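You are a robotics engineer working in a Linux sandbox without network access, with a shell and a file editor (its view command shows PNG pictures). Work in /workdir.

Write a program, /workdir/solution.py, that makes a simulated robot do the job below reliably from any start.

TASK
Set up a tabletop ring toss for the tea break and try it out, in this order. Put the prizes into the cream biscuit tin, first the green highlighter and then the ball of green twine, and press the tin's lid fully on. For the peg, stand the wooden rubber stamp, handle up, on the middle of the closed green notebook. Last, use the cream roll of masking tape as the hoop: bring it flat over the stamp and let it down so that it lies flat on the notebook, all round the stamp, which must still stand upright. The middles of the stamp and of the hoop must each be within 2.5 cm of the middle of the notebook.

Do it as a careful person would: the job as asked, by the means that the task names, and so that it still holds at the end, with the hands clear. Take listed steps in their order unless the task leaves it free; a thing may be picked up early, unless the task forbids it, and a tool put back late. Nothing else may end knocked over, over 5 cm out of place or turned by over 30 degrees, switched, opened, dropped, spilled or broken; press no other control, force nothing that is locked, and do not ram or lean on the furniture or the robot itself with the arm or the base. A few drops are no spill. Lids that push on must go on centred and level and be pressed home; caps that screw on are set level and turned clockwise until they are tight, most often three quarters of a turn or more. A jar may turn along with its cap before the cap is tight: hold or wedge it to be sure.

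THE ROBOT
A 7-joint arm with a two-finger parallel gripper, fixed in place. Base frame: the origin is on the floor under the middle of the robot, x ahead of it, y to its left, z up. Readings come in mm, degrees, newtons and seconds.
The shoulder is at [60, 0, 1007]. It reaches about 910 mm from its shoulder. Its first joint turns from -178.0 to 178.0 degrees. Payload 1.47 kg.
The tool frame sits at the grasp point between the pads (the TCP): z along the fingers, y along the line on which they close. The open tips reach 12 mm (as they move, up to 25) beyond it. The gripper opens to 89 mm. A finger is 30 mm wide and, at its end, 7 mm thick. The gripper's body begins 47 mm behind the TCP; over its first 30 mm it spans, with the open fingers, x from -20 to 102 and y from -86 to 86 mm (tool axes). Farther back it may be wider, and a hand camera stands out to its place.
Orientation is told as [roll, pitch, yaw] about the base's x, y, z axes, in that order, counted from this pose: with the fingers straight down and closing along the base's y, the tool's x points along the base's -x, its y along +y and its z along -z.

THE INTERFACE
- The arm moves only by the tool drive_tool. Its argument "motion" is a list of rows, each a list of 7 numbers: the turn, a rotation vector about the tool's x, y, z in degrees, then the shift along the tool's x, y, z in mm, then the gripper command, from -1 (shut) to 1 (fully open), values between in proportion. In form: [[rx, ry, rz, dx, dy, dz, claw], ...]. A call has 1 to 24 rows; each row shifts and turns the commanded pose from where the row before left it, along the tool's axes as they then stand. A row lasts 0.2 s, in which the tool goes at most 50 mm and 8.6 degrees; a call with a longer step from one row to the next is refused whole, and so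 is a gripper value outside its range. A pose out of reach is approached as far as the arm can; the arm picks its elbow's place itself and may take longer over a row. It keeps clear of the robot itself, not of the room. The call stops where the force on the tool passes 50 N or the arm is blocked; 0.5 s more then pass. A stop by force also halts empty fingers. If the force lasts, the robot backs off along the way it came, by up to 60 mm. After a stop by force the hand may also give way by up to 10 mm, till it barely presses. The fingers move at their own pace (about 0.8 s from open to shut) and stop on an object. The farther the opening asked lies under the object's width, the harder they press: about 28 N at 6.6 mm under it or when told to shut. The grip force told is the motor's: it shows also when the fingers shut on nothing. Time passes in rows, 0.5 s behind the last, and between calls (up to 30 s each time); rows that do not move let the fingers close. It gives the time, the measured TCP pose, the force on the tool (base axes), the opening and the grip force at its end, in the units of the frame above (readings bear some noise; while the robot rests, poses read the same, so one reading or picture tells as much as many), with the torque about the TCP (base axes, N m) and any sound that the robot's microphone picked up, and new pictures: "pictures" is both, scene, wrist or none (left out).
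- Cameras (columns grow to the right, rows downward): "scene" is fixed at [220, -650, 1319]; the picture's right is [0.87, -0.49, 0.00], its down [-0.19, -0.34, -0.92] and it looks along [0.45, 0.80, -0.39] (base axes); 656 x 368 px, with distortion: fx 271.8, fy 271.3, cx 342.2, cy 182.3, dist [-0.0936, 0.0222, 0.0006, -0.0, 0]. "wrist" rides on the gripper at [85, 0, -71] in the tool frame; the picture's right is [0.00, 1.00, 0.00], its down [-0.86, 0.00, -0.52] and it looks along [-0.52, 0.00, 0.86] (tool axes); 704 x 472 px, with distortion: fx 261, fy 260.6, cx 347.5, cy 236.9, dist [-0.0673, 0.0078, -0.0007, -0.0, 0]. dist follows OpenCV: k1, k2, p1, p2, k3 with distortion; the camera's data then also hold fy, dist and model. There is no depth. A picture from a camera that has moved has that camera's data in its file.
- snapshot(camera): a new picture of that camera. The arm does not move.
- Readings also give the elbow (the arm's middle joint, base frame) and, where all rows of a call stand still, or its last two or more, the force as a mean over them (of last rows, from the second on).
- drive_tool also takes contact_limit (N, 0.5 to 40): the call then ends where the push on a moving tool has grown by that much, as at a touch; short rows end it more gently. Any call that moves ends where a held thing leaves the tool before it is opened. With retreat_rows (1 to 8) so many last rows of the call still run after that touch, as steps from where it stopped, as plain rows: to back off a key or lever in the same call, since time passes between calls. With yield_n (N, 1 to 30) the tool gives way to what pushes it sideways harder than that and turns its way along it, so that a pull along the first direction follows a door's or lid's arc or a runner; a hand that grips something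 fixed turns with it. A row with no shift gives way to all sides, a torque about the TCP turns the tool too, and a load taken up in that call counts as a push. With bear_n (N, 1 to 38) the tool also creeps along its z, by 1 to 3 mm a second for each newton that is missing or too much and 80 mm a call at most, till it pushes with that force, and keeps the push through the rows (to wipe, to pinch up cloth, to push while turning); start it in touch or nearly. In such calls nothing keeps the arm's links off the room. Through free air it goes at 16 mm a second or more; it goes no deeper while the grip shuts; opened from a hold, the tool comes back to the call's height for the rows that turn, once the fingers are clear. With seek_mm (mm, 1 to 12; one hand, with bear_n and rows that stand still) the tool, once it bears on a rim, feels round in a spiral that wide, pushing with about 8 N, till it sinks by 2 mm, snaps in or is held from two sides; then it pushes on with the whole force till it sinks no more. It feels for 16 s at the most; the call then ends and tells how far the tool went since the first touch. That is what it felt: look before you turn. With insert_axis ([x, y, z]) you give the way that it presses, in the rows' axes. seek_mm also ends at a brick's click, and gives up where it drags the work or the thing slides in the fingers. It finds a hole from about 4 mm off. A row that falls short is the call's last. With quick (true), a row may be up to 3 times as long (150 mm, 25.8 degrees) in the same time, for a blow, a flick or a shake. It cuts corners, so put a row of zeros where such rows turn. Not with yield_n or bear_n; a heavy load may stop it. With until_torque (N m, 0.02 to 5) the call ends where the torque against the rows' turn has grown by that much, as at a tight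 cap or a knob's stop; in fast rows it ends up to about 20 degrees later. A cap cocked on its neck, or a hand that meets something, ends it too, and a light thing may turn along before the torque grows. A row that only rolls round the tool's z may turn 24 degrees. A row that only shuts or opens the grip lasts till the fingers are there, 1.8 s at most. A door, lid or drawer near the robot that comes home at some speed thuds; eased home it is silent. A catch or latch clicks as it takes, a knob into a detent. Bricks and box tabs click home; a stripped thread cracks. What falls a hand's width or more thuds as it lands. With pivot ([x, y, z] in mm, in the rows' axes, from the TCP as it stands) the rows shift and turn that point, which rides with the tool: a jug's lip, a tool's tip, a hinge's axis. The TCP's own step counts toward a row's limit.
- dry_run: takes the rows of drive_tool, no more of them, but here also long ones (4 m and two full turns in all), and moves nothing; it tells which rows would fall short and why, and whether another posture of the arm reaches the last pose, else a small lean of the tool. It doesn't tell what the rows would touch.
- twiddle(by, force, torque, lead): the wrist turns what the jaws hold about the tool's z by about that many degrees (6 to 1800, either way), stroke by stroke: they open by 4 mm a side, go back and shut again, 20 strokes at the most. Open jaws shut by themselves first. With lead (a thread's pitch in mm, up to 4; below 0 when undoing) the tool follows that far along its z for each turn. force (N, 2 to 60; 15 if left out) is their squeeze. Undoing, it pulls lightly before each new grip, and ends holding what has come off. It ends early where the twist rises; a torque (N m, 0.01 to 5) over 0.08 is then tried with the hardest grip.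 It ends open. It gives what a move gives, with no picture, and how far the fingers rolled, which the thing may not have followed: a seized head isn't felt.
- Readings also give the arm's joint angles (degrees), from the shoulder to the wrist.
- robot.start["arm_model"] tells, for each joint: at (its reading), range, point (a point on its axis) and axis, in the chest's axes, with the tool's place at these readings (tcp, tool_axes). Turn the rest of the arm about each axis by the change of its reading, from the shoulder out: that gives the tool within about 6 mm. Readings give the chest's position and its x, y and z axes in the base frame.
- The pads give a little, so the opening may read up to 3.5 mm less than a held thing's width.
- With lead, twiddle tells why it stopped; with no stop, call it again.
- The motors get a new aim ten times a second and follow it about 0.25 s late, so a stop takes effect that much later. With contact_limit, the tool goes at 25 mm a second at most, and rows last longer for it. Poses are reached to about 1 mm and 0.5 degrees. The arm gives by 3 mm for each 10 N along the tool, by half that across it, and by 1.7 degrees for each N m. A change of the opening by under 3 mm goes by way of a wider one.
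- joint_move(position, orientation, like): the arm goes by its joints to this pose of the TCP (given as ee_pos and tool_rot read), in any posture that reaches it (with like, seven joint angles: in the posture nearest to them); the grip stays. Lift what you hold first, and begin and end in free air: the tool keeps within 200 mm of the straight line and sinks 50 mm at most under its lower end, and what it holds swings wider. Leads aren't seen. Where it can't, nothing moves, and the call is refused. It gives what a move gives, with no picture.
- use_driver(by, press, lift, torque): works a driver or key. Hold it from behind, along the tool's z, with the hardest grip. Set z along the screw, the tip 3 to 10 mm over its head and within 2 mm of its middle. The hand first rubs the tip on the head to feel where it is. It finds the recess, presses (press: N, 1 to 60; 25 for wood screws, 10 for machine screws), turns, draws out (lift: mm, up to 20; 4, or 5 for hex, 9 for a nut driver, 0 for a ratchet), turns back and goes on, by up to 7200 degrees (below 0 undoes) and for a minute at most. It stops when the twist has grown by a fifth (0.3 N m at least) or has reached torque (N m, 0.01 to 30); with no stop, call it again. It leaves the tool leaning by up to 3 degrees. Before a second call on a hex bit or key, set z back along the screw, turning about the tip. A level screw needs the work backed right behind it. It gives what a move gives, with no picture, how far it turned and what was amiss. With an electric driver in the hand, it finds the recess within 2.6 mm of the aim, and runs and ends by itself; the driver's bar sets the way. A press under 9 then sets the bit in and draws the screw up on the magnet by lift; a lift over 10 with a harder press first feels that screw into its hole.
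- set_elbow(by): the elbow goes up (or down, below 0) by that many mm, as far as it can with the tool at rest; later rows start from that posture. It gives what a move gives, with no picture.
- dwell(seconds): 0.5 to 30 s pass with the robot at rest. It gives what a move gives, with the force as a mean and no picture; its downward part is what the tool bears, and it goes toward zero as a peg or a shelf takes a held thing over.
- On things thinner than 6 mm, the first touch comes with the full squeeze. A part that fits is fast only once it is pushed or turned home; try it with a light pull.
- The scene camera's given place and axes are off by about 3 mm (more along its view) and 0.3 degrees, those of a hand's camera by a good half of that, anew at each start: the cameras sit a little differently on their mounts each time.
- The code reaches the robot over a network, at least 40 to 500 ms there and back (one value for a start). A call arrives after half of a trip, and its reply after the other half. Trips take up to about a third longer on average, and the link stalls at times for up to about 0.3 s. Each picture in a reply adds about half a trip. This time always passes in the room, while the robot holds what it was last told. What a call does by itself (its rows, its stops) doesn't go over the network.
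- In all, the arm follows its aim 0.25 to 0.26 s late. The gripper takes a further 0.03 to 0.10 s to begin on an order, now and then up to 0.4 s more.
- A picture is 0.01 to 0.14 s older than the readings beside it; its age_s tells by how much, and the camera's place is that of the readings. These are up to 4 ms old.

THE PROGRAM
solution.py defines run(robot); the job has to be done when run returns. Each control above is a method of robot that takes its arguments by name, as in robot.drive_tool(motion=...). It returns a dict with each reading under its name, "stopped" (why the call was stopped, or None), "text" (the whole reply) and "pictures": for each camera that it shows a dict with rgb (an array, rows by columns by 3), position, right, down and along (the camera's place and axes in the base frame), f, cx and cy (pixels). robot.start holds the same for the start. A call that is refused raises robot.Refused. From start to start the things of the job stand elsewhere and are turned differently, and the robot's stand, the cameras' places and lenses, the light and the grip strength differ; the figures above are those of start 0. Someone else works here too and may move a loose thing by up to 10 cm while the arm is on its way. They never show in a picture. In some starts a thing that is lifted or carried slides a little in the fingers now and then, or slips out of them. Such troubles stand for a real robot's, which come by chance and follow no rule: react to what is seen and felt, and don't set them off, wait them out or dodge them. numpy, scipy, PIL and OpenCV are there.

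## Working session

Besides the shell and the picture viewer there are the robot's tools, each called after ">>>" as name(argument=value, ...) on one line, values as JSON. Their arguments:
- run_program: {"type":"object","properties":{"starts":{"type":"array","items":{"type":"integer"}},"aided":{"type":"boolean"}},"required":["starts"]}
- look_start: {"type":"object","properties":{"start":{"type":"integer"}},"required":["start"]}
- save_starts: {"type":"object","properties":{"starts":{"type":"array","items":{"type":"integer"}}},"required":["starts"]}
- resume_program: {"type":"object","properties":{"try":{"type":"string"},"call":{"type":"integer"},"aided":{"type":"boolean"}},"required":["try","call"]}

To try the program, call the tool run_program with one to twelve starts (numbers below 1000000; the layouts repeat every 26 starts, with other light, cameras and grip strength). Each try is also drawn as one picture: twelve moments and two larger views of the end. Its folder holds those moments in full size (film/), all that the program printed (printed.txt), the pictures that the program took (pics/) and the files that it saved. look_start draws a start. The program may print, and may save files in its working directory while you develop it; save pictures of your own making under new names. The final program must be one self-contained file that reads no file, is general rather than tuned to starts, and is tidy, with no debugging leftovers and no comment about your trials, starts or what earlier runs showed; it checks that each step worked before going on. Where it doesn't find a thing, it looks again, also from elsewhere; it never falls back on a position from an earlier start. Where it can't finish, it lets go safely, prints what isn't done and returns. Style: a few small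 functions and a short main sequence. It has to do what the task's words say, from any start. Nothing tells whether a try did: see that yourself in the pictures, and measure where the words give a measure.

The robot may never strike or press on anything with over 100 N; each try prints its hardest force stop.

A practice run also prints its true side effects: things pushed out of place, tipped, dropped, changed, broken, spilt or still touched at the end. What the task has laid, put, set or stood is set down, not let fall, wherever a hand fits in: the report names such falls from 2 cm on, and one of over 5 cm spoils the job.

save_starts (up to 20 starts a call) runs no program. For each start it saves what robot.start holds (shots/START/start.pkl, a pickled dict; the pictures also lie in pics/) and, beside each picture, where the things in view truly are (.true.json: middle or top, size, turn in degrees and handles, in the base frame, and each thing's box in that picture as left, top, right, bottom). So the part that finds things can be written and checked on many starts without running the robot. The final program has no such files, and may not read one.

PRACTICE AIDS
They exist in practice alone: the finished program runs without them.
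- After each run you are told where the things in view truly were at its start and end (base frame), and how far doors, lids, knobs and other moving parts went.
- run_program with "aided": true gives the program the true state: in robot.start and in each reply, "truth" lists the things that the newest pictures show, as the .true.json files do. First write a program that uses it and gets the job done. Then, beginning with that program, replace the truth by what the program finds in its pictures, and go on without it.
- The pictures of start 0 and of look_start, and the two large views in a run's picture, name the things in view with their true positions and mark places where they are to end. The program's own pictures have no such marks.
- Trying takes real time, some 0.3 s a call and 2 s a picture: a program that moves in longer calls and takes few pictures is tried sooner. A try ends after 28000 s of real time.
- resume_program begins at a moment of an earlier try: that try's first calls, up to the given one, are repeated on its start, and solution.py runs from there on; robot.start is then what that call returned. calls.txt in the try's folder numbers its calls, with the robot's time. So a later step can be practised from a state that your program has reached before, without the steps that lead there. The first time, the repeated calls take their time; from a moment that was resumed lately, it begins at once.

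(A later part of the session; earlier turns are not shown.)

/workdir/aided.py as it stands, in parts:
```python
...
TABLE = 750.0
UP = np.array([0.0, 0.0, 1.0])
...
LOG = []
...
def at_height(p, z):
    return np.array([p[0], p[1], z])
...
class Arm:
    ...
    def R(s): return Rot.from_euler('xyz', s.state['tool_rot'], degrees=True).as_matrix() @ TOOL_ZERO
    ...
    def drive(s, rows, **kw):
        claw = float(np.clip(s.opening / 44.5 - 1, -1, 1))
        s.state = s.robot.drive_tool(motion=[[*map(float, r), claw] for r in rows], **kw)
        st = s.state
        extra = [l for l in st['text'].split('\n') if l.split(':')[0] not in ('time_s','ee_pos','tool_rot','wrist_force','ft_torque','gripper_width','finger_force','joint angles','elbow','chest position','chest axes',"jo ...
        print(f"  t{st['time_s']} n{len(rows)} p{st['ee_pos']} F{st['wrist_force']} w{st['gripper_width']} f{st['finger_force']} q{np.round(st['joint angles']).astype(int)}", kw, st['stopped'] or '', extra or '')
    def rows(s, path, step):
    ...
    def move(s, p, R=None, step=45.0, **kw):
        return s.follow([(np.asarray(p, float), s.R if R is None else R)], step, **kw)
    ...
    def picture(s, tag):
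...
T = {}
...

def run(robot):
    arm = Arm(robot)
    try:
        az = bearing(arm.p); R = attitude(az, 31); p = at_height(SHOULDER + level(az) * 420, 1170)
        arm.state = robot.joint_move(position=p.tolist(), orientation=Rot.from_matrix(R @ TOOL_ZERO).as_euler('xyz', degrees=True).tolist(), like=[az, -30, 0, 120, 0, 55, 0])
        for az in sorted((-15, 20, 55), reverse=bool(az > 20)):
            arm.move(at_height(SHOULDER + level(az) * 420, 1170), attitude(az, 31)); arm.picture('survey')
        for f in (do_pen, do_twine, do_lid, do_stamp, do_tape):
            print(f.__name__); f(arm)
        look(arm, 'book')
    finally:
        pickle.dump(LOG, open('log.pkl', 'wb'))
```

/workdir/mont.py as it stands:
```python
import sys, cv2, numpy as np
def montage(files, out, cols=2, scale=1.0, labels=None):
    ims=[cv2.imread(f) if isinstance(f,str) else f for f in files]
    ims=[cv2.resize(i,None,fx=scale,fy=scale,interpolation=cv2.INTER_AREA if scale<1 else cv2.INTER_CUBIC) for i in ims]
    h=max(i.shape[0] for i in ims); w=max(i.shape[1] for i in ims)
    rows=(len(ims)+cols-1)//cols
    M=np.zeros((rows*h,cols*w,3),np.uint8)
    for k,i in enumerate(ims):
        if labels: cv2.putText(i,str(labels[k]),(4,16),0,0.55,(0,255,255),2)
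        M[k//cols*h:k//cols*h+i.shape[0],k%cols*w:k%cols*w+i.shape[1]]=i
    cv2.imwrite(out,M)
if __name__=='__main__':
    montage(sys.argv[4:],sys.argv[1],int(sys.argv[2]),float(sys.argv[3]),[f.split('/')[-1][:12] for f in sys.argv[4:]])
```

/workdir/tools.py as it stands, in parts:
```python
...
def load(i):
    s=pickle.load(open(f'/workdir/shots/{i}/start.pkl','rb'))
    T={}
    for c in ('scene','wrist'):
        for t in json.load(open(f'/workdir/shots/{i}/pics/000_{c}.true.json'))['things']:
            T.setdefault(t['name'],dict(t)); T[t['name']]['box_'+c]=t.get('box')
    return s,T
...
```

>>> run_program(starts=[0], aided=true)

```text
start 0: the program ran to its end; ended at 170 s after 148 calls; force stops 0; side effects: none; picture: runs/006_start0/film.png
truly, at the start (base frame, mm): highlighter middle [238.0, 385.0, 758.0], turned -172.0 degrees; biscuit tin middle [435.0, 517.0, 792.0], turned -123.0 degrees; ball of twine middle [361.0, 335.0, 785.0], turned -15.0 degrees; rubber stamp middle [720.0, 354.0, 789.0], turned -45.0 degrees; notebook middle [539.0, 303.0, 756.0], turned -48.0 degrees; masking tape middle [579.0, 59.0, 762.0], turned 112.0 degrees
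truly, at the end (base frame, mm): biscuit tin middle [437.0, 515.0, 792.0], turned -123.0 degrees; rubber stamp middle [538.0, 303.0, 802.0], turned -41.0 degrees; notebook middle [539.0, 303.0, 756.0], turned -48.0 degrees; masking tape middle [537.0, 303.0, 775.0], turned 62.0 degrees; lid middle [437.0, 515.0, 838.0], turned -71.0 degrees; order card middle [742.0, 247.0, 750.0], turned -43.0 degrees; desk fan speed dial middle [710.0, 583.0, 797.0], turned to 0.0 degrees (shut 0.0, open 120.0); ink pad middle [851.0, 137.0, 757.0], turned -45.0 degrees; desk fan vanes middle [731.0, 603.0, 1015.0], turned to -0.0 degrees (shut 0.0, open 180.0)
truly, parts that move: top green box blank tuck flap turns from 90 (shut) to 0 (open) degrees: -0.1 at the start, -0.1 to -0.1 on the way, -0.1 at the end; top green box blank left dust flap turns from 90 (shut) to 0 (open) degrees: 0 at the start, 0 to 0 on the way, 0 at the end; desk fan speed dial turns from 0 (shut) to 120 (open) degrees: 0 at the start, 0 to 0 on the way, 0 at the end; desk fan vanes turns from 0 (shut) to 180 (open) degrees: -0 at the start, -0 to -0 on the way, -0 at the end; top green box blank left back hook flap turns from 90 (shut) to 0 (open) degrees: -0 at the start, -0 to -0 on the way, -0 at the end; top green box blank lid turns from 90 (shut) to 0 (open) degrees: 0 at the start, 0 to 0 on the way, 0 at the end; top green box blank left side wall turns from 90 (shut) to 0 (open) degrees: 0 at the start, 0 to 0 on the way, 0 at the end; green box blank left dust flap turns from 90 (shut) to 0 (open) degrees: 0 at the start, 0 to 0 on the way, 0 at the end
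2, 1.1] w21.7 f27.6 q[-137  -29  145  146  -18  -32   30] {}  ['mean force: [0.18, -0.31, 0.5]']
   truth shut_tape tape [577.0, 61.0, 763.0] 110.0 0 in hand [-7.3 43.9 19.7]
  t145.9 n2 p[563.2, 102.7, 812.4] F[0.2, 0.9, -0.9] w21.7 f27.3 q[-134  -22  142  147  -19  -27   28] {}  
   truth lifted_tape tape [576.0, 60.0, 793.0] 110.0 0 in hand [-6.4 44.  19.7]
 chose [560. 341. 795.] (0,) cost 69.0 clear -11.0
  t149.1 n9 p[560.4, 343.4, 894.2] F[0.0, -0.3, -0.9] w21.7 f28.1 q[-80 -61 107  97  21  53  72] {}  
  t149.9 n1 p[560.5, 340.8, 895.4] F[0.1, 0.7, -0.8] w21.7 f28.3 q[-80 -60 106  97  21  53  72] {}  
  t150.8 n1 p[559.6, 341.5, 893.8] F[0.1, 0.0, -1.7] w21.7 f28.0 q[-80 -61 106  97  21  53  72] {}  
  t151.7 n1 p[560.1, 341.4, 894.8] F[-0.4, -0.1, -0.3] w21.7 f27.9 q[-80 -60 107  97  21  53  72] {}  
   truth over_tape tape [537.0, 303.0, 875.0] 62.0 1 in hand [-6.7 44.1 20.2]
  t155.2 n7 p[560.8, 339.8, 830.3] F[-0.7, 0.2, 0.0] w21.7 f27.6 q[-82 -65 111  99  25  47  74] {'contact_limit': 3}  
   truth mid_tape tape [538.0, 302.0, 810.0] 62.0 1 in hand [-7.2 43.5 20.4]
  t157.0 n2 p[560.0, 340.4, 806.5] F[0.2, 0.1, -0.4] w21.7 f28.1 q[-82 -67 113  99  26  45  75] {'contact_limit': 8}  
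  t157.8 n1 p[560.1, 342.8, 807.7] F[-0.3, -0.1, -2.0] w21.7 f27.9 q[-82 -67 113  98  26  46  75] {}  
  t158.7 n1 p[560.8, 341.2, 807.1] F[-0.8, -0.2, -1.0] w21.7 f27.9 q[-82 -67 113  99  26  45  75] {}  
  t159.7 n1 p[559.8, 341.4, 807.6] F[0.0, -0.7, -0.2] w21.7 f27.9 q[-82 -67 113  99  26  45  74] {}  
   truth low_tape tape [537.0, 303.0, 788.0] 63.0 1 in hand [-6.5 44.  19.9]
  t162.9 n13 p[559.6, 340.9, 795.9] F[0.5, -0.2, 0.1] w21.7 f28.2 q[-83 -68 114  99  26  45  75] {'contact_limit': 2.5} stopped in row 11: the force on the tool changed by as much as was asked; the commanded pose now lies on the row's line, as far along as the tool got ["stopped in row 11: the force on the tool changed by as much as was asked; the commanded pose now lies on the row's line, as far along as the tool got"]
   truth down_tape tape [537.0, 303.0, 776.0] 62.0 1 in hand [-6.9 43.4 20.3]
  t164.2 n1 p[559.6, 340.9, 795.9] F[-0.2, -0.1, 0.2] w29.7 f0.0 q[-83 -68 114  99  26  45  75] {}  ['mean force: [0.47, 0.23, 0.24]']
  t166.0 n5 p[559.9, 342.5, 899.9] F[-0.8, 0.1, -0.4] w29.7 f0.0 q[-80 -61 105  97  22  54  71] {}  
   truth left_tape tape [537.0, 303.0, 775.0] 62.0 0 in hand 
  t169.3 n12 p[483.0, 268.6, 906.8] F[0.0, 0.0, -0.4] w29.7 f0.0 q[-28  -6  63 144  19   8 -14] {}
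```

```bash
cd /workdir; cut -c1-170 runs/006_start0/printed.txt | sed 's/stopped in row.*/TOUCH/; s/ {}//' | sed -n '1,150p' | grep -v "n1 p.*q[^{]*\] *$" | cut -c1-130
```

```text
  t5.0 n4 p[466.7, -107.7, 1169.2] F[0.1, -0.1, -0.4] w88.8 f0.0 q[ -5 -34  -7 126  -7  57   5]  
   truth survey pen [238.0, 385.0, 758.0] -172.0 0 in hand 
   truth survey tin [435.0, 517.0, 792.0] -123.0 0 in hand 
   truth survey twine [361.0, 335.0, 785.0] -15.0 0 in hand 
   truth survey stamp [720.0, 354.0, 789.0] -45.0 0 in hand 
   truth survey book [539.0, 303.0, 756.0] -48.0 0 in hand 
   truth survey tape [579.0, 59.0, 762.0] 112.0 0 in hand 
  t7.2 n6 p[456.9, 144.7, 1168.3] F[0.1, 0.4, -0.3] w88.8 f0.0 q[ 14 -33   5 126   4  56  -3]  
  t9.4 n6 p[299.2, 341.5, 1168.6] F[0.3, 0.5, -0.3] w88.8 f0.0 q[ 33 -36  15 126  15  58 -12]  
do_pen
  t11.9 n8 p[224.0, 352.9, 919.4] F[0.0, 0.2, -0.2] w88.8 f0.2 q[ 43 -27  24 157  22  29 -16]  
   truth look_pen lid [170.0, 608.0, 767.0] -45.0 0 in hand 
 chose [230. 384. 781.] (8.0, 20, 0) cost 0.0 clear 65.0
  t15.6 n11 p[228.9, 384.4, 850.2] F[0.1, -1.2, 0.0] w34.0 f0.0 q[ -9 -19  82 145   1  30  66]  
  t17.1 n3 p[229.9, 385.4, 794.7] F[0.0, 0.5, -0.3] w34.0 f0.1 q[-34 -21 109 147   3  19  68]  
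  t21.2 n4 p[230.3, 383.9, 781.1] F[0.4, 0.4, -0.1] w34.0 f0.1 q[-39 -22 115 147   5  16  66] {'contact_limit': 6}  
   truth shut_pen pen [238.0, 386.0, 759.0] -172.0 1 in hand [ 0.3 -0.7 23.6]
  t24.0 n2 p[229.7, 382.6, 810.2] F[-0.7, -0.7, -1.2] w15.7 f28.3 q[-26 -19 101 148   1  21  68]  
   truth lifted_pen pen [238.0, 384.0, 788.0] -172.0 1 in hand [ 0.3 -0.2 23.7]
 chose [471. 499. 782.] (0, 40, 15) cost 40.0 clear -0.8
  t26.8 n9 p[470.1, 498.8, 898.6] F[-0.2, -0.4, 0.7] w15.7 f28.2 q[  2  41  59  99 -49  44  26]  
   truth over_pen pen [475.0, 506.0, 876.0] -126.0 1 in hand [ 0.4 -0.3 24.2]
  t31.9 n6 p[473.6, 500.7, 801.8] F[-0.7, -0.7, 5.1] w15.7 f28.5 q[  8  49  49 100 -59  36  32] {'contact_limit': 8}  
   truth low_pen pen [478.0, 508.0, 778.0] -126.0 0 in hand [ 0.3 -0.5 24.4]
  t35.8 n17 p[473.5, 501.1, 800.3] F[-0.4, 0.7, -0.5] w15.7 f27.5 q[  8  49  49  99 -60  36  33] {'contact_limit': 2.5} TOUCH
   truth down_pen tin [438.0, 515.0, 792.0] -123.0 0 in hand [-11.8 -37.    3.9]
  t38.7 n4 p[473.9, 501.2, 900.6] F[-0.1, 0.0, -0.1] w27.6 f0.1 q[  3  42  59  98 -50  46  27]  
   truth left_pen pen [479.0, 508.0, 762.0] -126.0 0 in hand 
do_twine
  t41.2 n8 p[333.9, 304.1, 909.7] F[0.8, -1.2, -0.7] w27.6 f0.1 q[-77  35 122 152 -55  34  40]  
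 chose [360. 334. 793.] (0, 15) cost 0.0 clear 43.0
  t43.5 n4 p[358.9, 335.7, 863.5] F[-0.6, -0.5, -0.8] w88.1 f0.1 q[-49  20  95 142 -39  31  29]  
  t45.1 n3 p[360.4, 331.9, 809.1] F[0.0, 0.4, 0.4] w88.1 f0.1 q[-25  18  68 143 -47  20  34]  
  t49.1 n4 p[360.4, 334.7, 793.3] F[0.6, 0.3, 0.1] w88.1 f0.1 q[-18  20  60 142 -52  19  39] {'contact_limit': 6}  
  t52.6 n2 p[359.9, 333.7, 822.1] F[0.0, 0.7, -0.7] w72.0 f28.1 q[-30  16  74 143 -41  22  30]  
   truth lifted_twine twine [360.0, 334.0, 814.0] -15.0 0 in hand [-1.8 -0.1  7.9]
 chose [421. 527. 794.] (90,) cost 4.5 clear 14.4
  t56.6 n15 p[420.8, 529.1, 909.8] F[-0.8, -0.9, -1.0] w72.0 f27.5 q[ 11  60  71  73 -41  78 -70]  
   truth over_twine twine [421.0, 529.0, 902.0] 80.0 0 in hand [-2.2  0.1  7.5]
  t61.6 n6 p[421.6, 528.6, 805.1] F[-1.3, 0.3, -0.5] w72.0 f27.4 q[ 10  67  66  79 -47  66 -69] {'contact_limit': 8}  
   truth low_twine twine [420.0, 527.0, 797.0] 80.0 1 in hand [-2.  -0.2  8.5]
  t66.8 n12 p[421.3, 527.8, 797.5] F[-0.3, -0.3, 0.7] w72.0 f27.8 q[ 10  67  65  80 -47  66 -69] {'contact_limit': 2.5} TOUCH
   truth down_twine twine [421.0, 528.0, 789.0] 80.0 1 in hand [-1.8 -0.   8.3]
  t69.7 n5 p[421.4, 526.7, 899.3] F[-0.8, 0.2, 0.7] w84.2 f0.1 q[ 10  59  70  75 -41  75 -70]  
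   truth left_twine twine [421.0, 528.0, 789.0] 80.0 0 in hand 
do_lid
  t73.4 n14 p[393.4, 453.0, 945.8] F[0.6, -0.1, -0.4] w84.2 f0.0 q[-23  14  76 128 -34  20  25]  
  t76.0 n8 p[155.7, 536.2, 905.6] F[-0.6, -0.3, 0.4] w84.2 f0.1 q[ 10  14  67 133 -45  14  34]  
  t78.8 n4 p[171.3, 602.4, 867.6] F[-0.3, 0.4, 0.1] w44.2 f0.0 q[ 32  36  54 107 -46  39  30]  
  t80.3 n3 p[168.3, 603.5, 812.9] F[-0.2, 0.5, 0.6] w44.2 f0.2 q[ 37  40  47 108 -52  33  34]  
  t85.2 n4 p[168.9, 601.7, 797.2] F[0.0, 0.0, -0.1] w44.2 f0.0 q[ 38  42  45 108 -54  32  35] {'contact_limit': 6}  
  t88.4 n2 p[168.7, 601.8, 827.4] F[-0.6, 0.3, -1.0] w21.2 f27.9 q[ 34  40  50 108 -51  35  33]  
   truth lifted_lid lid [170.0, 609.0, 797.0] -45.0 0 in hand [-2.4  0.1 31.2]
  t91.5 n10 p[434.9, 508.3, 912.7] F[0.3, -0.3, -0.9] w21.2 f27.7 q[ 10  33  52 101 -37  44  24]  
   truth over_lid lid [439.0, 514.0, 883.0] -72.0 0 in hand [-2.4 -0.2 30.4]
  t93.3 n1 p[433.1, 509.9, 893.6] F[0.2, -0.5, -1.4] w21.2 f27.9 q[ 11  34  50 102 -39  42  25] {'contact_limit': 8}  
   truth low_lid lid [438.0, 515.0, 863.0] -71.0 0 in hand [-3.1 -0.3 31. ]
  t97.5 n12 p[433.8, 509.9, 874.5] F[0.8, -0.3, -1.6] w21.2 f27.6 q[ 12  36  48 103 -41  39  26] {'contact_limit': 2.5}  
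   truth down_lid lid [438.0, 515.0, 845.0] -71.0 0 in hand [-2.9  0.4 30.1]
  t100.2 n14 p[433.8, 509.5, 867.7] F[0.4, -0.8, -1.4] w21.2 f28.0 q[ 13  36  47 103 -41  38  26] {'contact_limit': 12} TOUCH
   truth press_lid lid [438.0, 515.0, 838.0] -71.0 0 in hand [-2.7  0.2 30.4]
  t102.3 n14 p[434.4, 511.0, 868.2] F[-0.6, 1.5, -1.4] w21.2 f27.9 q[ 13  36  47 103 -41  38  26] {'contact_limit': 12} TOUCH
  t104.7 n14 p[433.2, 509.7, 868.2] F[-0.7, -0.1, 0.6] w21.2 f27.5 q[ 13  36  47 103 -41  38  26] {'contact_limit': 12} TOUCH
  t107.2 n3 p[433.3, 508.9, 929.1] F[-0.8, -1.0, -0.8] w44.0 f0.0 q[ 10  31  52 101 -34  45  22]  
do_stamp
  t110.1 n9 p[638.9, 311.5, 872.5] F[0.3, 0.2, 0.4] w44.0 f0.1 q[ -1  30  27 110 -52  10  40]  
 chose [716. 352. 819.] (0, 30) cost 0.0 clear 100.0
  t111.8 n4 p[716.6, 351.9, 889.9] F[-0.2, 0.0, 0.0] w54.7 f0.1 q[  3  46  33  82 -41  32  24]  
  t113.3 n3 p[717.9, 352.0, 834.3] F[-0.1, 0.0, 0.8] w54.7 f0.0 q[  4  51  31  82 -46  27  27]  
  t117.3 n4 p[716.9, 351.6, 818.2] F[-0.5, 1.0, 0.1] w54.7 f0.1 q[  5  52  29  82 -47  25  29] {'contact_limit': 6}  
  t120.1 n2 p[715.8, 351.6, 848.1] F[-0.5, 0.7, -0.9] w30.8 f28.0 q[  4  49  31  83 -45  28  27]  
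   truth lifted_stamp stamp [719.0, 353.0, 819.0] -45.0 0 in hand [-11.6   0.1  26.9]
 chose [536. 301. 832.] (0,) cost 3.7 clear 77.0
  t122.6 n8 p[537.5, 299.3, 899.5] F[0.2, 0.6, 0.0] w30.8 f28.0 q[-18  14  48 130 -35  12  26]  
   truth over_stamp stamp [540.0, 301.0, 869.0] -41.0 0 in hand [-12.8  -0.1  27.9]
  t125.7 n3 p[535.8, 301.3, 842.8] F[0.5, -0.9, -0.2] w30.8 f27.2 q[ -3  20  30 128 -52   7  41] {'contact_limit': 8}  
   truth low_stamp stamp [538.0, 303.0, 814.0] -41.0 1 in hand [-12.1  -0.   27.2]
  t129.7 n12 p[535.2, 301.6, 831.8] F[-0.2, -0.3, 0.1] w30.8 f28.3 q[  1  21  25 128 -57   5  46] {'contact_limit': 2.5} TOUCH
   truth down_stamp stamp [537.0, 303.0, 802.0] -41.0 0 in hand [-12.9  -0.3  27. ]
  t132.6 n3 p[533.7, 301.4, 899.9] F[0.1, -0.6, 0.7] w55.1 f0.0 q[-17  13  47 130 -32  13  25]  
do_tape
  t135.1 n8 p[522.3, 51.8, 904.7] F[0.4, 0.8, -0.2] w55.1 f0.1 q[-25 -10  36 151  28   8 -21]  
 chose [564. 103. 782.] (0, -1) cost 0.0 clear 100.0
  t137.5 n5 p[565.5, 103.8, 852.4] F[-0.2, -0.4, -0.4] w44.0 f0.2 q[-127  -14  137  148  -13  -19   22]  
  t139.0 n3 p[564.8, 102.7, 795.7] F[-0.2, -0.7, -0.9] w44.0 f0.0 q[-136  -26  144  146  -18  -30   29]  
  t143.2 n4 p[564.5, 103.6, 782.3] F[0.3, 0.0, 0.0] w44.0 f0.2 q[-136  -30  145  146  -18  -32   30] {'contact_limit': 6}  
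   truth shut_tape tape [577.0, 61.0, 763.0] 110.0 0 in hand [-7.3 43.9 19.7]
  t145.9 n2 p[563.2, 102.7, 812.4] F[0.2, 0.9, -0.9] w21.7 f27.3 q[-134  -22  142  147  -19  -27   28]  
   truth lifted_tape tape [576.0, 60.0, 793.0] 110.0 0 in hand [-6.4 44.  19.7]
 chose [560. 341. 795.] (0,) cost 69.0 clear -11.0
  t149.1 n9 p[560.4, 343.4, 894.2] F[0.0, -0.3, -0.9] w21.7 f28.1 q[-80 -61 107  97  21  53  72]  
   truth over_tape tape [537.0, 303.0, 875.0] 62.0 1 in hand [-6.7 44.1 20.2]
  t155.2 n7 p[560.8, 339.8, 830.3] F[-0.7, 0.2, 0.0] w21.7 f27.6 q[-82 -65 111  99  25  47  74] {'contact_limit': 3}  
   truth mid_tape tape [538.0, 302.0, 810.0] 62.0 1 in hand [-7.2 43.5 20.4]
  t157.0 n2 p[560.0, 340.4, 806.5] F[0.2, 0.1, -0.4] w21.7 f28.1 q[-82 -67 113  99  26  45  75] {'contact_limit': 8}  
   truth low_tape tape [537.0, 303.0, 788.0] 63.0 1 in hand [-6.5 44.  19.9]
  t162.9 n13 p[559.6, 340.9, 795.9] F[0.5, -0.2, 0.1] w21.7 f28.2 q[-83 -68 114  99  26  45  75] {'contact_limit': 2.5} TOUCH
   truth down_tape tape [537.0, 303.0, 776.0] 62.0 1 in hand [-6.9 43.4 20.3]
  t166.0 n5 p[559.9, 342.5, 899.9] F[-0.8, 0.1, -0.4] w29.7 f0.0 q[-80 -61 105  97  22  54  71]  
   truth left_tape tape [537.0, 303.0, 775.0] 62.0 0 in hand 
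  t169.3 n12 p[483.0, 268.6, 906.8] F[0.0, 0.0, -0.4] w29.7 f0.0 q[-28  -6  63 144  19   8 -14]  
```

View /workdir/runs/006_start0/film.png

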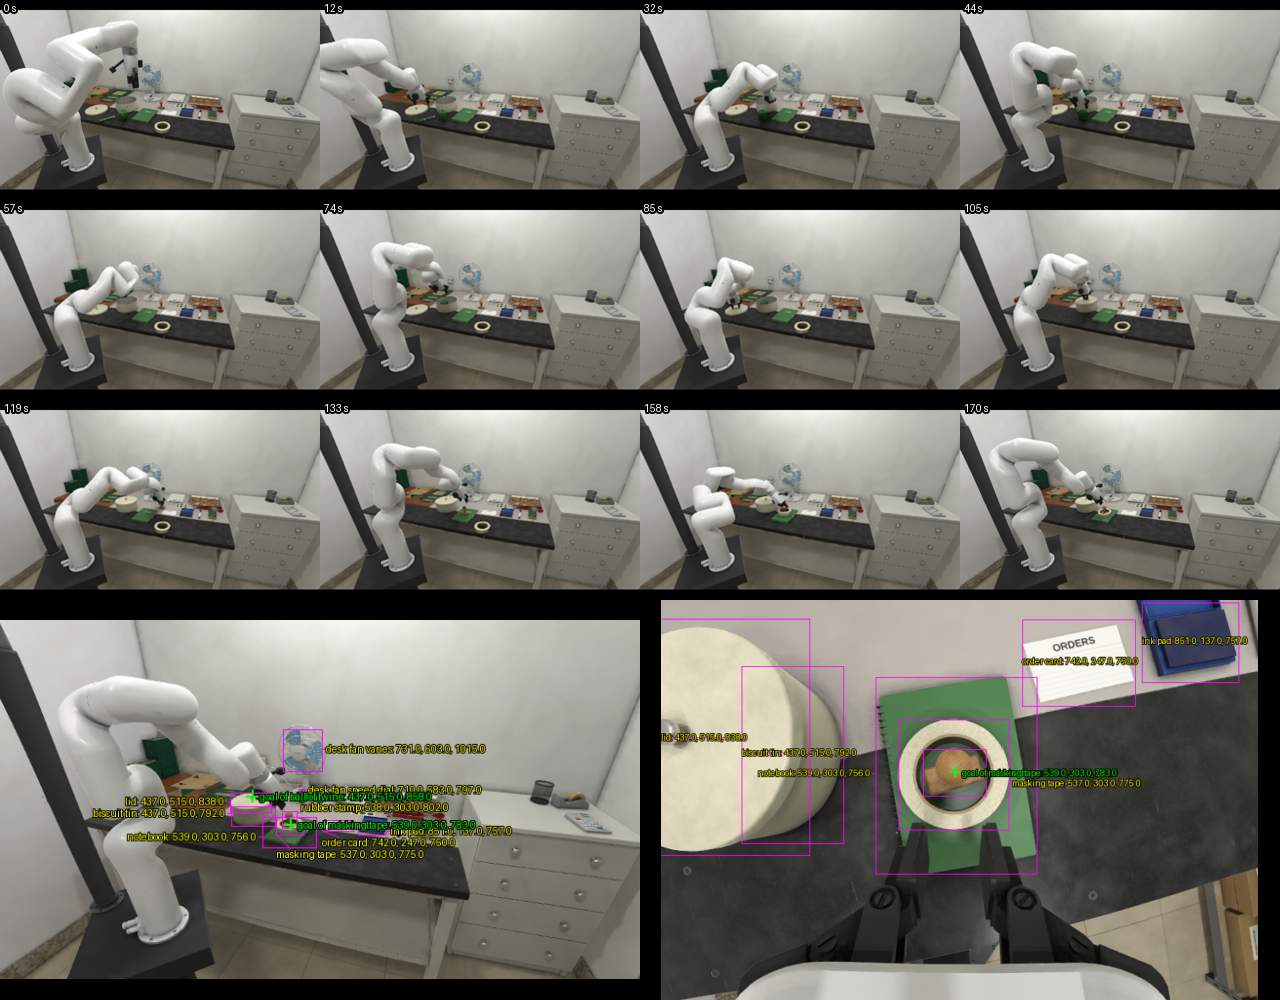

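```bash
cd /workdir; grep -n " 9[0-9]\.[0-9] s" runs/006_start0/calls.txt | head; cat > show.py <<'E'
import sys,pickle,glob
from mont import *
def logs(run): return pickle.load(open(glob.glob(f'/workdir/runs/{run}*/log.pkl')[0],'rb'))
if __name__=='__main__':
    L=logs(sys.argv[1]); sel=[]
    for a in sys.argv[4:]:
        sel+=[(a,L[int(a)][1])] if a.isdigit() else [(t,s) for t,s in L if t==a][:1]
    montage([s['pictures']['wrist']['rgb'][...,::-1].copy() for t,s in sel],'v/a.png',int(sys.argv[2]),float(sys.argv[3]),[t for t,s in sel])
E
python3 show.py 006 3 0.75 above_pen at_pen over_pen left_pen at_twine over_twine left_twine lifted_lid over_lid at_stamp over_stamp lifted_tape over_tape mid_tape down_tape
```

```text
76:76 91.5 s drive_tool
77:77 91.6 s snapshot
78:78 93.3 s drive_tool
79:79 94.1 s drive_tool
80:80 94.3 s snapshot
81:81 97.5 s drive_tool
82:82 97.6 s snapshot
```

View /workdir/v/a.png

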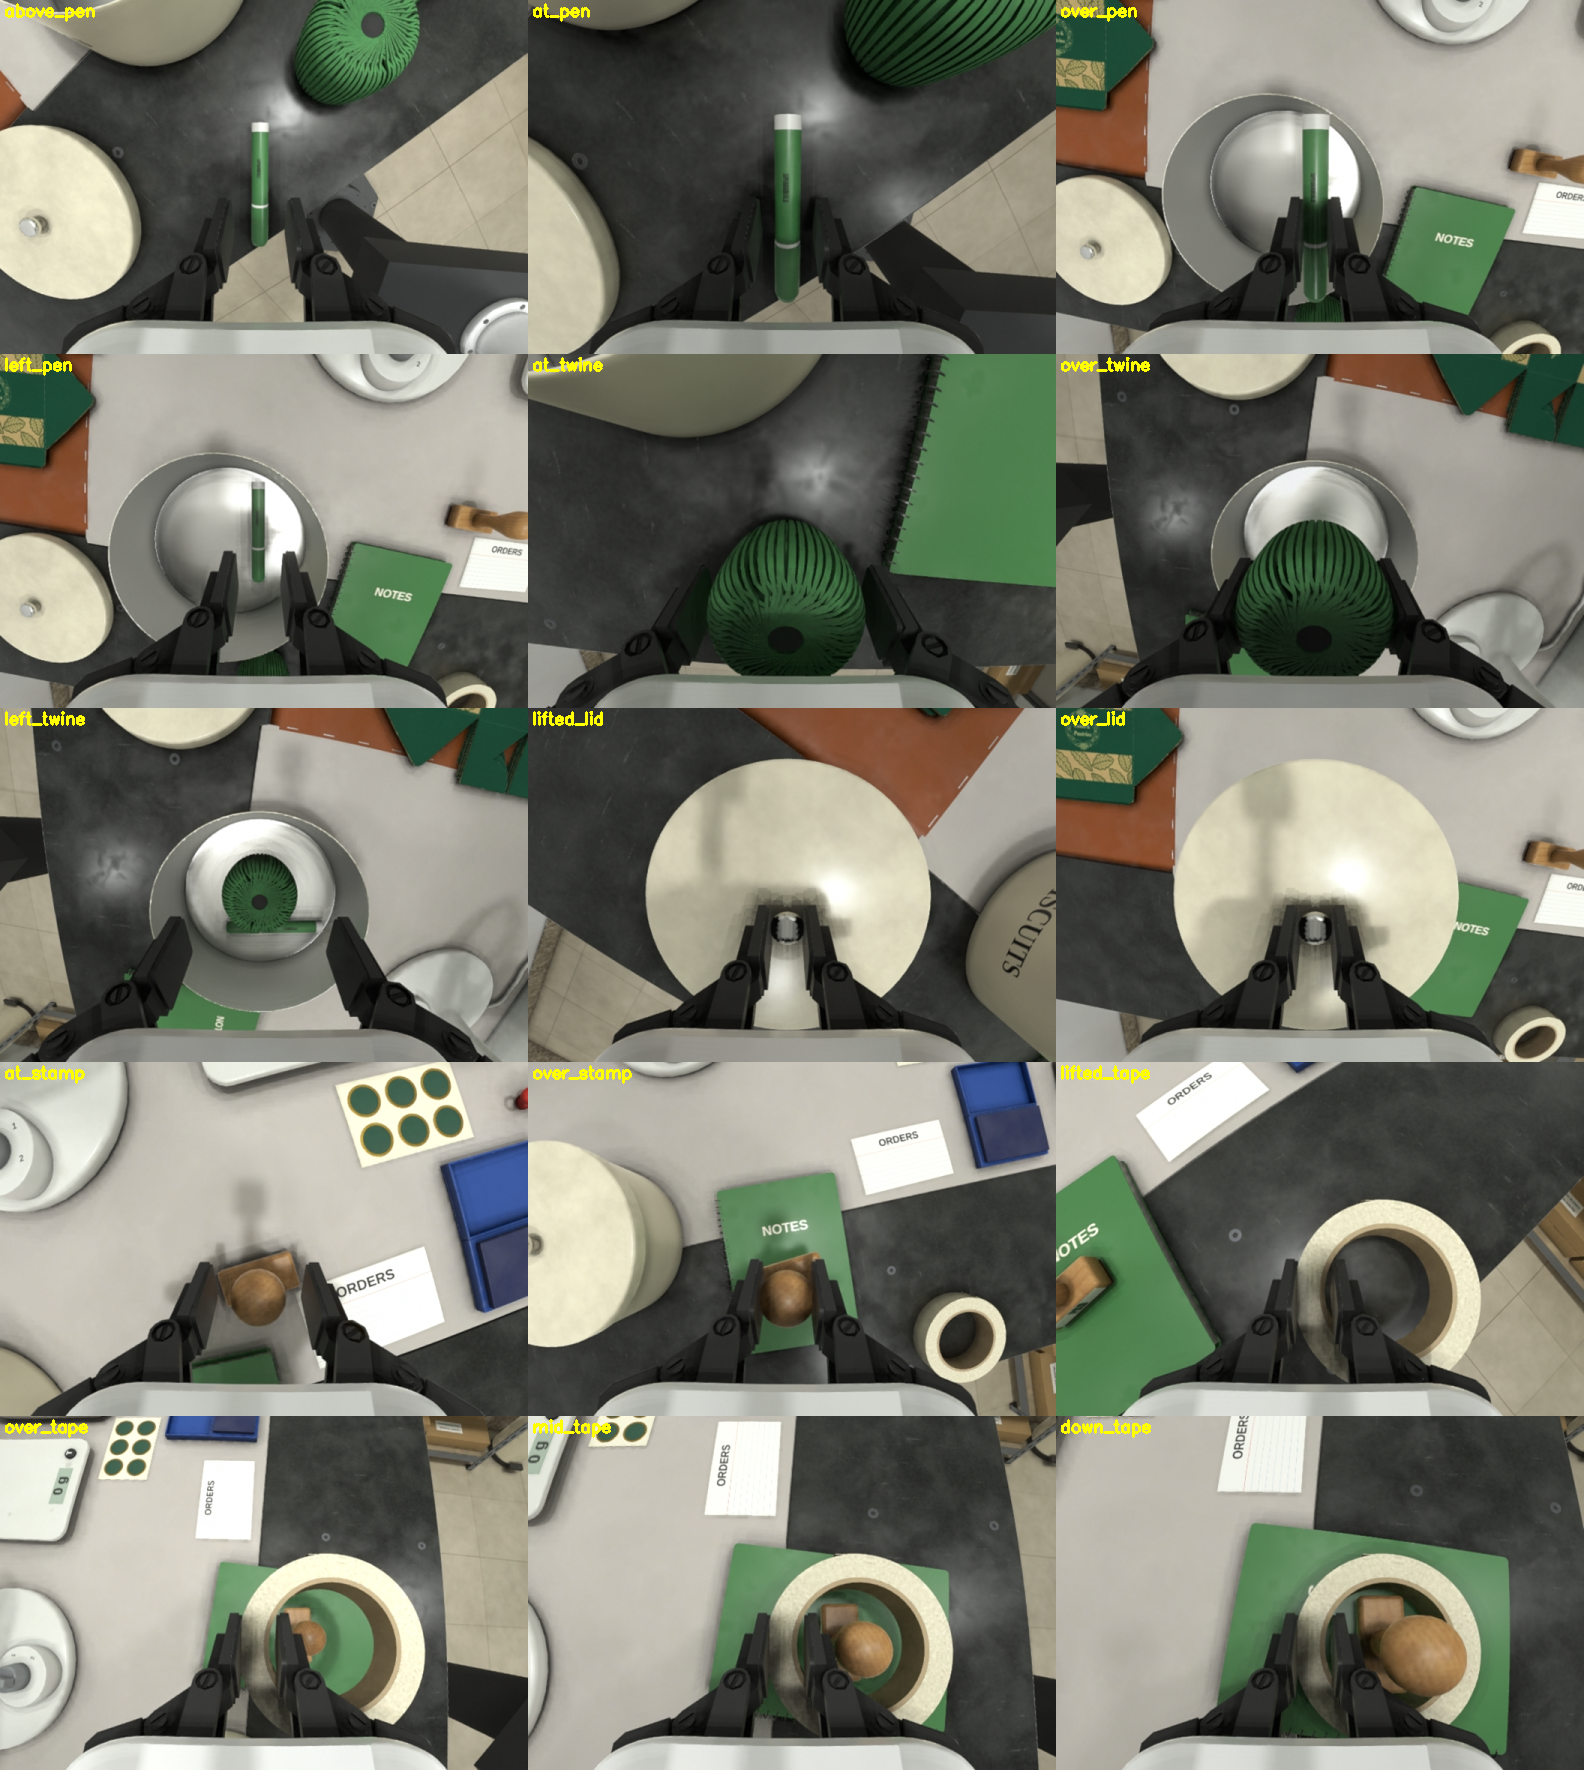

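```bash
cd /workdir; python3 - <<'E'
s=open('aided.py').read()
s=s[:s.index('def run(robot)')]
s=s.replace("st['stopped'] or '', extra or '')","'STOP' if st['stopped'] else '', st['ft_torque'], [e[:150] for e in extra if not e.startswith('stopped in row')] or '')").replace(" q{np.round(st['joint angles']).astype(int)}\", kw,","\",")
open('aidbase.py','w').write(s)
open('solution.py','w').write(s+'''
def run(robot):
    arm=Arm(robot); arm.opening=0; arm.picture('a'); R=arm.R; top=arm.p
    for d in ([2,0],[0,4],[-6,0],[0,0]):
        print('offset',d)
        p = at_height(T['tin']['c'], TABLE + 85) - (at_height(T['lid']['c'], T['lid']['c'][2] - 17) - arm.p)+[d[0],d[1],0]
        arm.move(p+UP*8,R); arm.move(p-UP*20,R,2,contact_limit=5); arm.picture('touch')
        arm.drive([[0]*6]*4,bear_n=15,insert_axis=(arm.R.T@-UP).tolist()); arm.picture('bear15')
        if d==[0,0]:
            arm.drive([[0]*6]*8,bear_n=35,insert_axis=(arm.R.T@-UP).tolist()); arm.picture('bear35')
        arm.move(arm.p+UP*8,R,2); arm.move(at_height(arm.p,top[2]),R,8); arm.picture('up')
    pickle.dump(LOG, open('log.pkl', 'wb'))
''')
E
```

```text
(no output)
```

>>> resume_program(try="runs/006_start0", call=77, aided=true)

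```text
start 0: the program ran to its end; ended at 129 s after 35 calls; force stops 0; side effects: tin/cap is still touched; picture: runs/007_start0/film.png
truly, at the start (base frame, mm): highlighter middle [238.0, 385.0, 758.0], turned -172.0 degrees; biscuit tin middle [435.0, 517.0, 792.0], turned -123.0 degrees; ball of twine middle [361.0, 335.0, 785.0], turned -15.0 degrees; rubber stamp middle [720.0, 354.0, 789.0], turned -45.0 degrees; notebook middle [539.0, 303.0, 756.0], turned -48.0 degrees; masking tape middle [579.0, 59.0, 762.0], turned 112.0 degrees
truly, at the end (base frame, mm): biscuit tin middle [439.0, 516.0, 792.0], turned -122.0 degrees; ball of twine middle [422.0, 530.0, 789.0], turned 81.0 degrees; rubber stamp middle [720.0, 354.0, 789.0], turned -45.0 degrees; notebook middle [539.0, 303.0, 756.0], turned -48.0 degrees; masking tape middle [579.0, 59.0, 762.0], turned 112.0 degrees; lid middle [441.0, 518.0, 864.0], turned -70.0 degrees; desk fan speed dial middle [710.0, 583.0, 797.0], turned to 0.0 degrees (shut 0.0, open 120.0); top green box blank left dust flap middle [386.0, 774.0, 758.0], turned to 0.0 degrees (shut 90.0, open 0.0); green box blank left dust flap middle [386.0, 774.0, 757.0], turned to 0.0 degrees (shut 90.0, open 0.0); desk fan vanes middle [731.0, 603.0, 1015.0], turned to -0.0 degrees (shut 0.0, open 180.0); desk fan middle [760.0, 633.0, 949.0], turned -45.0 degrees; top green box blank tuck flap middle [273.0, 786.0, 758.0], turned to -0.1 degrees (shut 90.0, open 0.0); green box blank tuck flap middle [273.0, 786.0, 757.0], turned to -0.1 degrees (shut 90.0, open 0.0); green box blank tuck flap middle [266.0, 788.0, 754.0], turned to 0.0 degrees (shut 90.0, open 0.0); top green box blank lid middle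 [321.0, 836.0, 758.0], turned to 0.0 degrees (shut 90.0, open 0.0); top green box blank back wall middle [386.0, 904.0, 758.0], turned to -0.0 degrees (shut 90.0, open 0.0)
truly, parts that move: top green box blank tuck flap turns from 90 (shut) to 0 (open) degrees: -0.1 at the start, -0.1 to -0.1 on the way, -0.1 at the end; top green box blank left dust flap turns from 90 (shut) to 0 (open) degrees: 0 at the start, 0 to 0 on the way, 0 at the end; desk fan speed dial turns from 0 (shut) to 120 (open) degrees: 0 at the start, 0 to 0 on the way, 0 at the end; desk fan vanes turns from 0 (shut) to 180 (open) degrees: -0 at the start, -0 to -0 on the way, -0 at the end; top green box blank left back hook flap turns from 90 (shut) to 0 (open) degrees: -0 at the start, -0 to -0 on the way, -0 at the end; top green box blank lid turns from 90 (shut) to 0 (open) degrees: 0 at the start, 0 to 0 on the way, 0 at the end; top green box blank left side wall turns from 90 (shut) to 0 (open) degrees: 0 at the start, 0 to 0 on the way, 0 at the end; top green box blank back wall turns from 90 (shut) to 0 (open) degrees: -0 at the start, -0 to -0 on the way, -0 at the end
2] 
   truth up lid [441.0, 518.0, 881.0] -71.0 4 in hand [-3.6  0.5 31.7]
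offset [-6, 0]
  t108.3 n1 p[432.6, 510.8, 891.5] F[-0.6, 0.4, -0.7] w21.1 f27.7  [-0.02, 0.01, -0.02] 
  t111.2 n15 p[432.4, 512.1, 876.8] F[-0.6, -0.5, 0.6] w21.1 f27.6 STOP [0.05, 0.1, -0.02] 
   truth touch lid [438.0, 517.0, 846.0] -72.0 6 in hand [-2.7  1.5 31.5]
  t112.9 n4 p[433.9, 514.1, 875.3] F[1.8, 0.1, 11.5] w21.1 f28.2  [-0.05, 0.0, 0.01] ['mean force: [0.12, -2.33, 9.07]']
   truth bear15 lid [439.0, 519.0, 845.0] -72.0 5 in hand [-3.2  1.  30.9]
  t114.6 n4 p[432.0, 512.2, 875.4] F[0.5, 0.7, 2.2] w21.1 f28.0  [0.05, -0.07, 0.07] 
  t116.2 n5 p[431.7, 511.8, 910.5] F[0.0, 1.0, -0.2] w21.1 f28.1  [0.01, -0.01, -0.02] 
   truth up pen [480.0, 509.0, 762.0] -126.0 0 in hand 
   truth up tin [440.0, 515.0, 792.0] -123.0 0 in hand 
   truth up twine [422.0, 529.0, 789.0] 81.0 0 in hand 
   truth up lid [437.0, 516.0, 880.0] -71.0 5 in hand [-3.   1.6 31.1]
offset [0, 0]
  t117.5 n1 p[435.1, 511.3, 891.2] F[0.2, 0.0, -0.8] w21.1 f27.8  [0.0, 0.04, -0.02] 
  t120.8 n15 p[435.2, 511.7, 871.3] F[-0.3, -0.2, -1.5] w21.1 f27.9 STOP [-0.03, 0.0, 0.02] 
   truth touch pen [480.0, 511.0, 762.0] -125.0 0 in hand 
   truth touch tin [440.0, 517.0, 792.0] -123.0 0 in hand [-18.    0.6  77.6]
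   truth touch lid [439.0, 517.0, 841.0] -71.0 1 in hand [-3.3 -0.1 30.8]
  t122.4 n4 p[436.6, 512.8, 867.7] F[-2.1, -4.2, 12.0] w21.1 f28.7  [-0.07, 0.13, 0.04] ['mean force: [-1.11, -2.97, 8.37]', 'heard: snap']
   truth bear15 twine [423.0, 532.0, 789.0] 81.0 0 in hand [-18.3 -22.4  76.9]
   truth bear15 lid [441.0, 518.0, 838.0] -70.0 0 in hand [-3.1  0.4 30.3]
  t124.9 n8 p[437.6, 515.9, 867.5] F[-4.3, -8.8, 32.8] w21.1 f27.9  [-0.19, 0.22, -0.01] ['mean force: [-3.31, -7.52, 29.73]']
   truth bear35 pen [483.0, 516.0, 762.0] -125.0 0 in hand 
   truth bear35 tin [442.0, 521.0, 792.0] -122.0 0 in hand [-18.7   0.   73.4]
   truth bear35 twine [425.0, 535.0, 789.0] 81.0 0 in hand [-18.6 -22.   76.5]
   truth bear35 lid [442.0, 521.0, 838.0] -70.0 0 in hand [-3.5  0.3 30.1]
  t126.6 n4 p[438.4, 516.8, 867.8] F[1.6, -1.6, 21.1] w21.1 f27.5  [0.01, -0.03, 0.02] 
  t128.5 n6 p[437.2, 512.8, 893.9] F[0.4, 0.6, -0.2] w21.1 f27.9  [-0.03, 0.0, -0.02] ['heard: pop']
   truth up pen [480.0, 511.0, 762.0] -125.0 0 in hand 
   truth up tin [439.0, 516.0, 792.0] -122.0 0 in hand 
   truth up twine [422.0, 530.0, 789.0] 81.0 0 in hand 
   truth up lid [441.0, 518.0, 864.0] -70.0 0 in hand [-2.4 -0.1 30.5]
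```

```bash
cd /workdir; grep -v "pen\|twine" runs/007_start0/printed.txt | head -32 | cut -c1-170
```

```text
   truth a tin [439.0, 514.0, 792.0] -123.0 0 in hand 
   truth a stamp [720.0, 354.0, 789.0] -45.0 0 in hand 
   truth a book [539.0, 303.0, 756.0] -48.0 0 in hand 
   truth a tape [579.0, 59.0, 762.0] 112.0 0 in hand 
   truth a lid [438.0, 513.0, 882.0] -72.0 0 in hand [-3.4 -0.4 30.6]
offset [2, 0]
  t90.6 n1 p[437.3, 510.0, 889.9] F[1.0, -0.3, -1.3] w21.1 f28.0  [0.01, 0.03, -0.02] 
  t92.9 n14 p[437.3, 509.8, 877.8] F[-0.3, -0.6, -1.7] w21.1 f27.9 STOP [-0.02, 0.04, 0.0] 
   truth touch lid [441.0, 515.0, 848.0] -71.0 3 in hand [-3.1  0.2 30.3]
  t94.6 n4 p[437.1, 511.4, 867.9] F[-1.4, -2.8, 9.2] w21.1 f28.2  [-0.03, -0.04, -0.03] ['mean force: [-1.15, -1.11, 4.04]', 'heard: snap']
   truth bear15 tin [441.0, 517.0, 792.0] -123.0 0 in hand [-18.1  -0.2  74. ]
   truth bear15 lid [441.0, 517.0, 838.0] -71.0 0 in hand [-3.2 -0.2 30.5]
  t96.4 n4 p[437.6, 510.0, 870.3] F[0.3, -0.1, -2.2] w21.1 f27.8  [-0.01, -0.03, -0.01] ['heard: pop']
  t98.3 n6 p[437.0, 510.3, 910.6] F[0.0, 0.3, -0.6] w21.1 f27.3  [-0.02, 0.01, -0.01] 
   truth up tin [441.0, 515.0, 792.0] -123.0 0 in hand 
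   truth up lid [441.0, 516.0, 880.0] -71.0 1 in hand [-2.9 -0.2 31.2]
offset [0, 4]
  t99.5 n1 p[437.5, 514.2, 890.2] F[-0.5, 0.0, -0.1] w21.1 f27.8  [-0.02, 0.04, -0.01] 
  t102.0 n14 p[436.8, 512.4, 878.4] F[0.6, -0.4, -1.7] w21.1 f28.4 STOP [0.02, 0.02, 0.02] 
   truth touch lid [441.0, 517.0, 848.0] -71.0 2 in hand [-3.5  0.3 30.8]
  t103.7 n4 p[437.3, 515.2, 875.1] F[-2.3, -3.8, 13.0] w21.1 f27.9  [-0.33, -0.15, -0.06] ['mean force: [-1.54, -2.5, 8.19]']
   truth bear15 tin [443.0, 517.0, 792.0] -123.0 0 in hand [-21.7   2.6  80.4]
   truth bear15 lid [442.0, 519.0, 844.0] -72.0 4 in hand [-4.3  1.2 31.4]
  t105.4 n4 p[437.0, 512.5, 872.7] F[1.0, -0.3, 0.1] w21.1 f27.9  [0.03, 0.05, 0.0] 
  t107.0 n5 p[436.7, 513.2, 912.3] F[0.1, 0.3, -1.6] w21.1 f28.2  [0.06, 0.03, -0.02] 
   truth up lid [441.0, 518.0, 881.0] -71.0 4 in hand [-3.6  0.5 31.7]
offset [-6, 0]
  t108.3 n1 p[432.6, 510.8, 891.5] F[-0.6, 0.4, -0.7] w21.1 f27.7  [-0.02, 0.01, -0.02] 
  t111.2 n15 p[432.4, 512.1, 876.8] F[-0.6, -0.5, 0.6] w21.1 f27.6 STOP [0.05, 0.1, -0.02] 
   truth touch lid [438.0, 517.0, 846.0] -72.0 6 in hand [-2.7  1.5 31.5]
  t112.9 n4 p[433.9, 514.1, 875.3] F[1.8, 0.1, 11.5] w21.1 f28.2  [-0.05, 0.0, 0.01] ['mean force: [0.12, -2.33, 9.07]']
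   truth bear15 lid [439.0, 519.0, 845.0] -72.0 5 in hand [-3.2  1.  30.9]
```

```bash
cd /workdir; grep -o "t[0-9.]* n.*heard.*" runs/006_start0/printed.txt | sed 's/ p\[.*heard/ heard/'; cat aidbase.py > solution.py; cat >> solution.py <<'E'
def run(robot):
    arm=Arm(robot); arm.opening=0; arm.picture('a'); R=arm.R; top=arm.p
    for d in ([0,4],[-5,0],[4,-4]):
        print('offset',d)
        p = at_height(T['tin']['c'], TABLE + 85) - (at_height(T['lid']['c'], T['lid']['c'][2] - 17) - arm.p)+[d[0],d[1],0]
        arm.move(p+UP*8,R); arm.move(p-UP*20,R,2,contact_limit=3); arm.picture('touch')
        arm.drive([[0]*6]*2,bear_n=15,seek_mm=7,insert_axis=(arm.R.T@-UP).tolist()); arm.picture('seek')
        arm.move(arm.p+UP*8,R,2); arm.move(at_height(arm.p,top[2]),R,8); arm.picture('up')
    pickle.dump(LOG, open('log.pkl', 'wb'))
    print('\n'*1500)
E
```

```text
t104.7 n14 heard: snap', "stopped in row 7: the force on the tool changed by as much as was asked; the commanded pose now lies on the row's line, as far along as the tool got"]
```

>>> resume_program(try="runs/006_start0", call=77, aided=true)

```text
start 0: the program ran to its end; ended at 131 s after 25 calls; force stops 0; side effects: tin/cap is still touched; picture: runs/008_start0/film.png
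truly, at the start (base frame, mm): highlighter middle [238.0, 385.0, 758.0], turned -172.0 degrees; biscuit tin middle [435.0, 517.0, 792.0], turned -123.0 degrees; ball of twine middle [361.0, 335.0, 785.0], turned -15.0 degrees; rubber stamp middle [720.0, 354.0, 789.0], turned -45.0 degrees; notebook middle [539.0, 303.0, 756.0], turned -48.0 degrees; masking tape middle [579.0, 59.0, 762.0], turned 112.0 degrees
truly, at the end (base frame, mm): biscuit tin middle [441.0, 521.0, 792.0], turned -123.0 degrees; ball of twine middle [424.0, 535.0, 789.0], turned 80.0 degrees; rubber stamp middle [720.0, 354.0, 789.0], turned -45.0 degrees; notebook middle [539.0, 303.0, 756.0], turned -48.0 degrees; masking tape middle [579.0, 59.0, 762.0], turned 112.0 degrees; lid middle [441.0, 521.0, 882.0], turned -71.0 degrees; desk fan speed dial middle [710.0, 583.0, 797.0], turned to 0.0 degrees (shut 0.0, open 120.0); top green box blank left dust flap middle [386.0, 774.0, 758.0], turned to 0.0 degrees (shut 90.0, open 0.0); green box blank left dust flap middle [386.0, 774.0, 757.0], turned to 0.0 degrees (shut 90.0, open 0.0); desk fan vanes middle [731.0, 603.0, 1015.0], turned to -0.0 degrees (shut 0.0, open 180.0); desk fan middle [760.0, 633.0, 949.0], turned -45.0 degrees; top green box blank tuck flap middle [273.0, 786.0, 758.0], turned to -0.1 degrees (shut 90.0, open 0.0); green box blank tuck flap middle [273.0, 786.0, 757.0], turned to -0.1 degrees (shut 90.0, open 0.0); green box blank tuck flap middle [266.0, 788.0, 754.0], turned to 0.0 degrees (shut 90.0, open 0.0); green box blank tuck flap middle [265.0, 796.0, 756.0], turned to -0.0 degrees (shut 90.0, open 0.0); top green box blank lid middle [321.0, 836.0, 758.0], turned to 0.0 degrees (shut 90.0, open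 0.0)
truly, parts that move: desk fan speed dial turns from 0 (shut) to 120 (open) degrees: 0 at the start, 0 to 0 on the way, 0 at the end; top green box blank left dust flap turns from 90 (shut) to 0 (open) degrees: 0 at the start, 0 to 0 on the way, 0 at the end; green box blank left dust flap turns from 90 (shut) to 0 (open) degrees: 0 at the start, 0 to 0 on the way, 0 at the end; desk fan vanes turns from 0 (shut) to 180 (open) degrees: -0 at the start, -0 to -0 on the way, -0 at the end; top green box blank tuck flap turns from 90 (shut) to 0 (open) degrees: -0.1 at the start, -0.1 to -0.1 on the way, -0.1 at the end; green box blank tuck flap turns from 90 (shut) to 0 (open) degrees: -0.1 at the start, -0.1 to -0.1 on the way, -0.1 at the end; green box blank tuck flap turns from 90 (shut) to 0 (open) degrees: 0 at the start, 0 to 0 on the way, 0 at the end; top green box blank lid turns from 90 (shut) to 0 (open) degrees: 0 at the start, 0 to 0 on the way, 0 at the end
3.0] -71.0 1 in hand [-3.6 -0.1 30.6]
offset [4, -4]
  t120.1 n1 p[439.0, 512.7, 888.9] F[0.8, 0.5, -1.8] w21.4 f27.5  [-0.03, -0.03, -0.02] 
  t122.2 n14 p[439.3, 513.4, 881.7] F[-1.0, 0.7, -1.1] w21.4 f27.5 STOP [-0.09, -0.01, 0.03] 
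   truth touch lid [444.0, 519.0, 852.0] -71.0 0 in hand [-2.2  0.6 30.5]
  t127.4 n2 p[437.4, 516.2, 868.0] F[-0.9, 0.8, -0.3] w21.4 f28.0 STOP [-0.05, 0.01, 0.05] ['mean force: [-0.22, -0.54, 5.65]', 'the tool went since the first touch: [-2.9, 2.2, -13.6]', 'heard: snap']
   truth seek tin [441.0, 521.0, 792.0] -123.0 0 in hand [-17.8  -1.3  74.1]
   truth seek twine [424.0, 535.0, 789.0] 80.0 0 in hand [-17.2 -23.3  77. ]
   truth seek lid [441.0, 521.0, 838.0] -70.0 0 in hand [-3.6 -0.4 30.4]
  t129.1 n4 p[437.3, 515.8, 875.4] F[0.5, 0.1, -1.8] w21.4 f27.3  [-0.02, 0.03, 0.03] ['heard: pop']
  t130.8 n5 p[437.2, 515.7, 912.5] F[0.0, 0.9, -0.2] w21.4 f28.1  [0.01, -0.02, -0.02] 
   truth up lid [441.0, 521.0, 882.0] -71.0 1 in hand [-3.2 -0.2 31. ]
```

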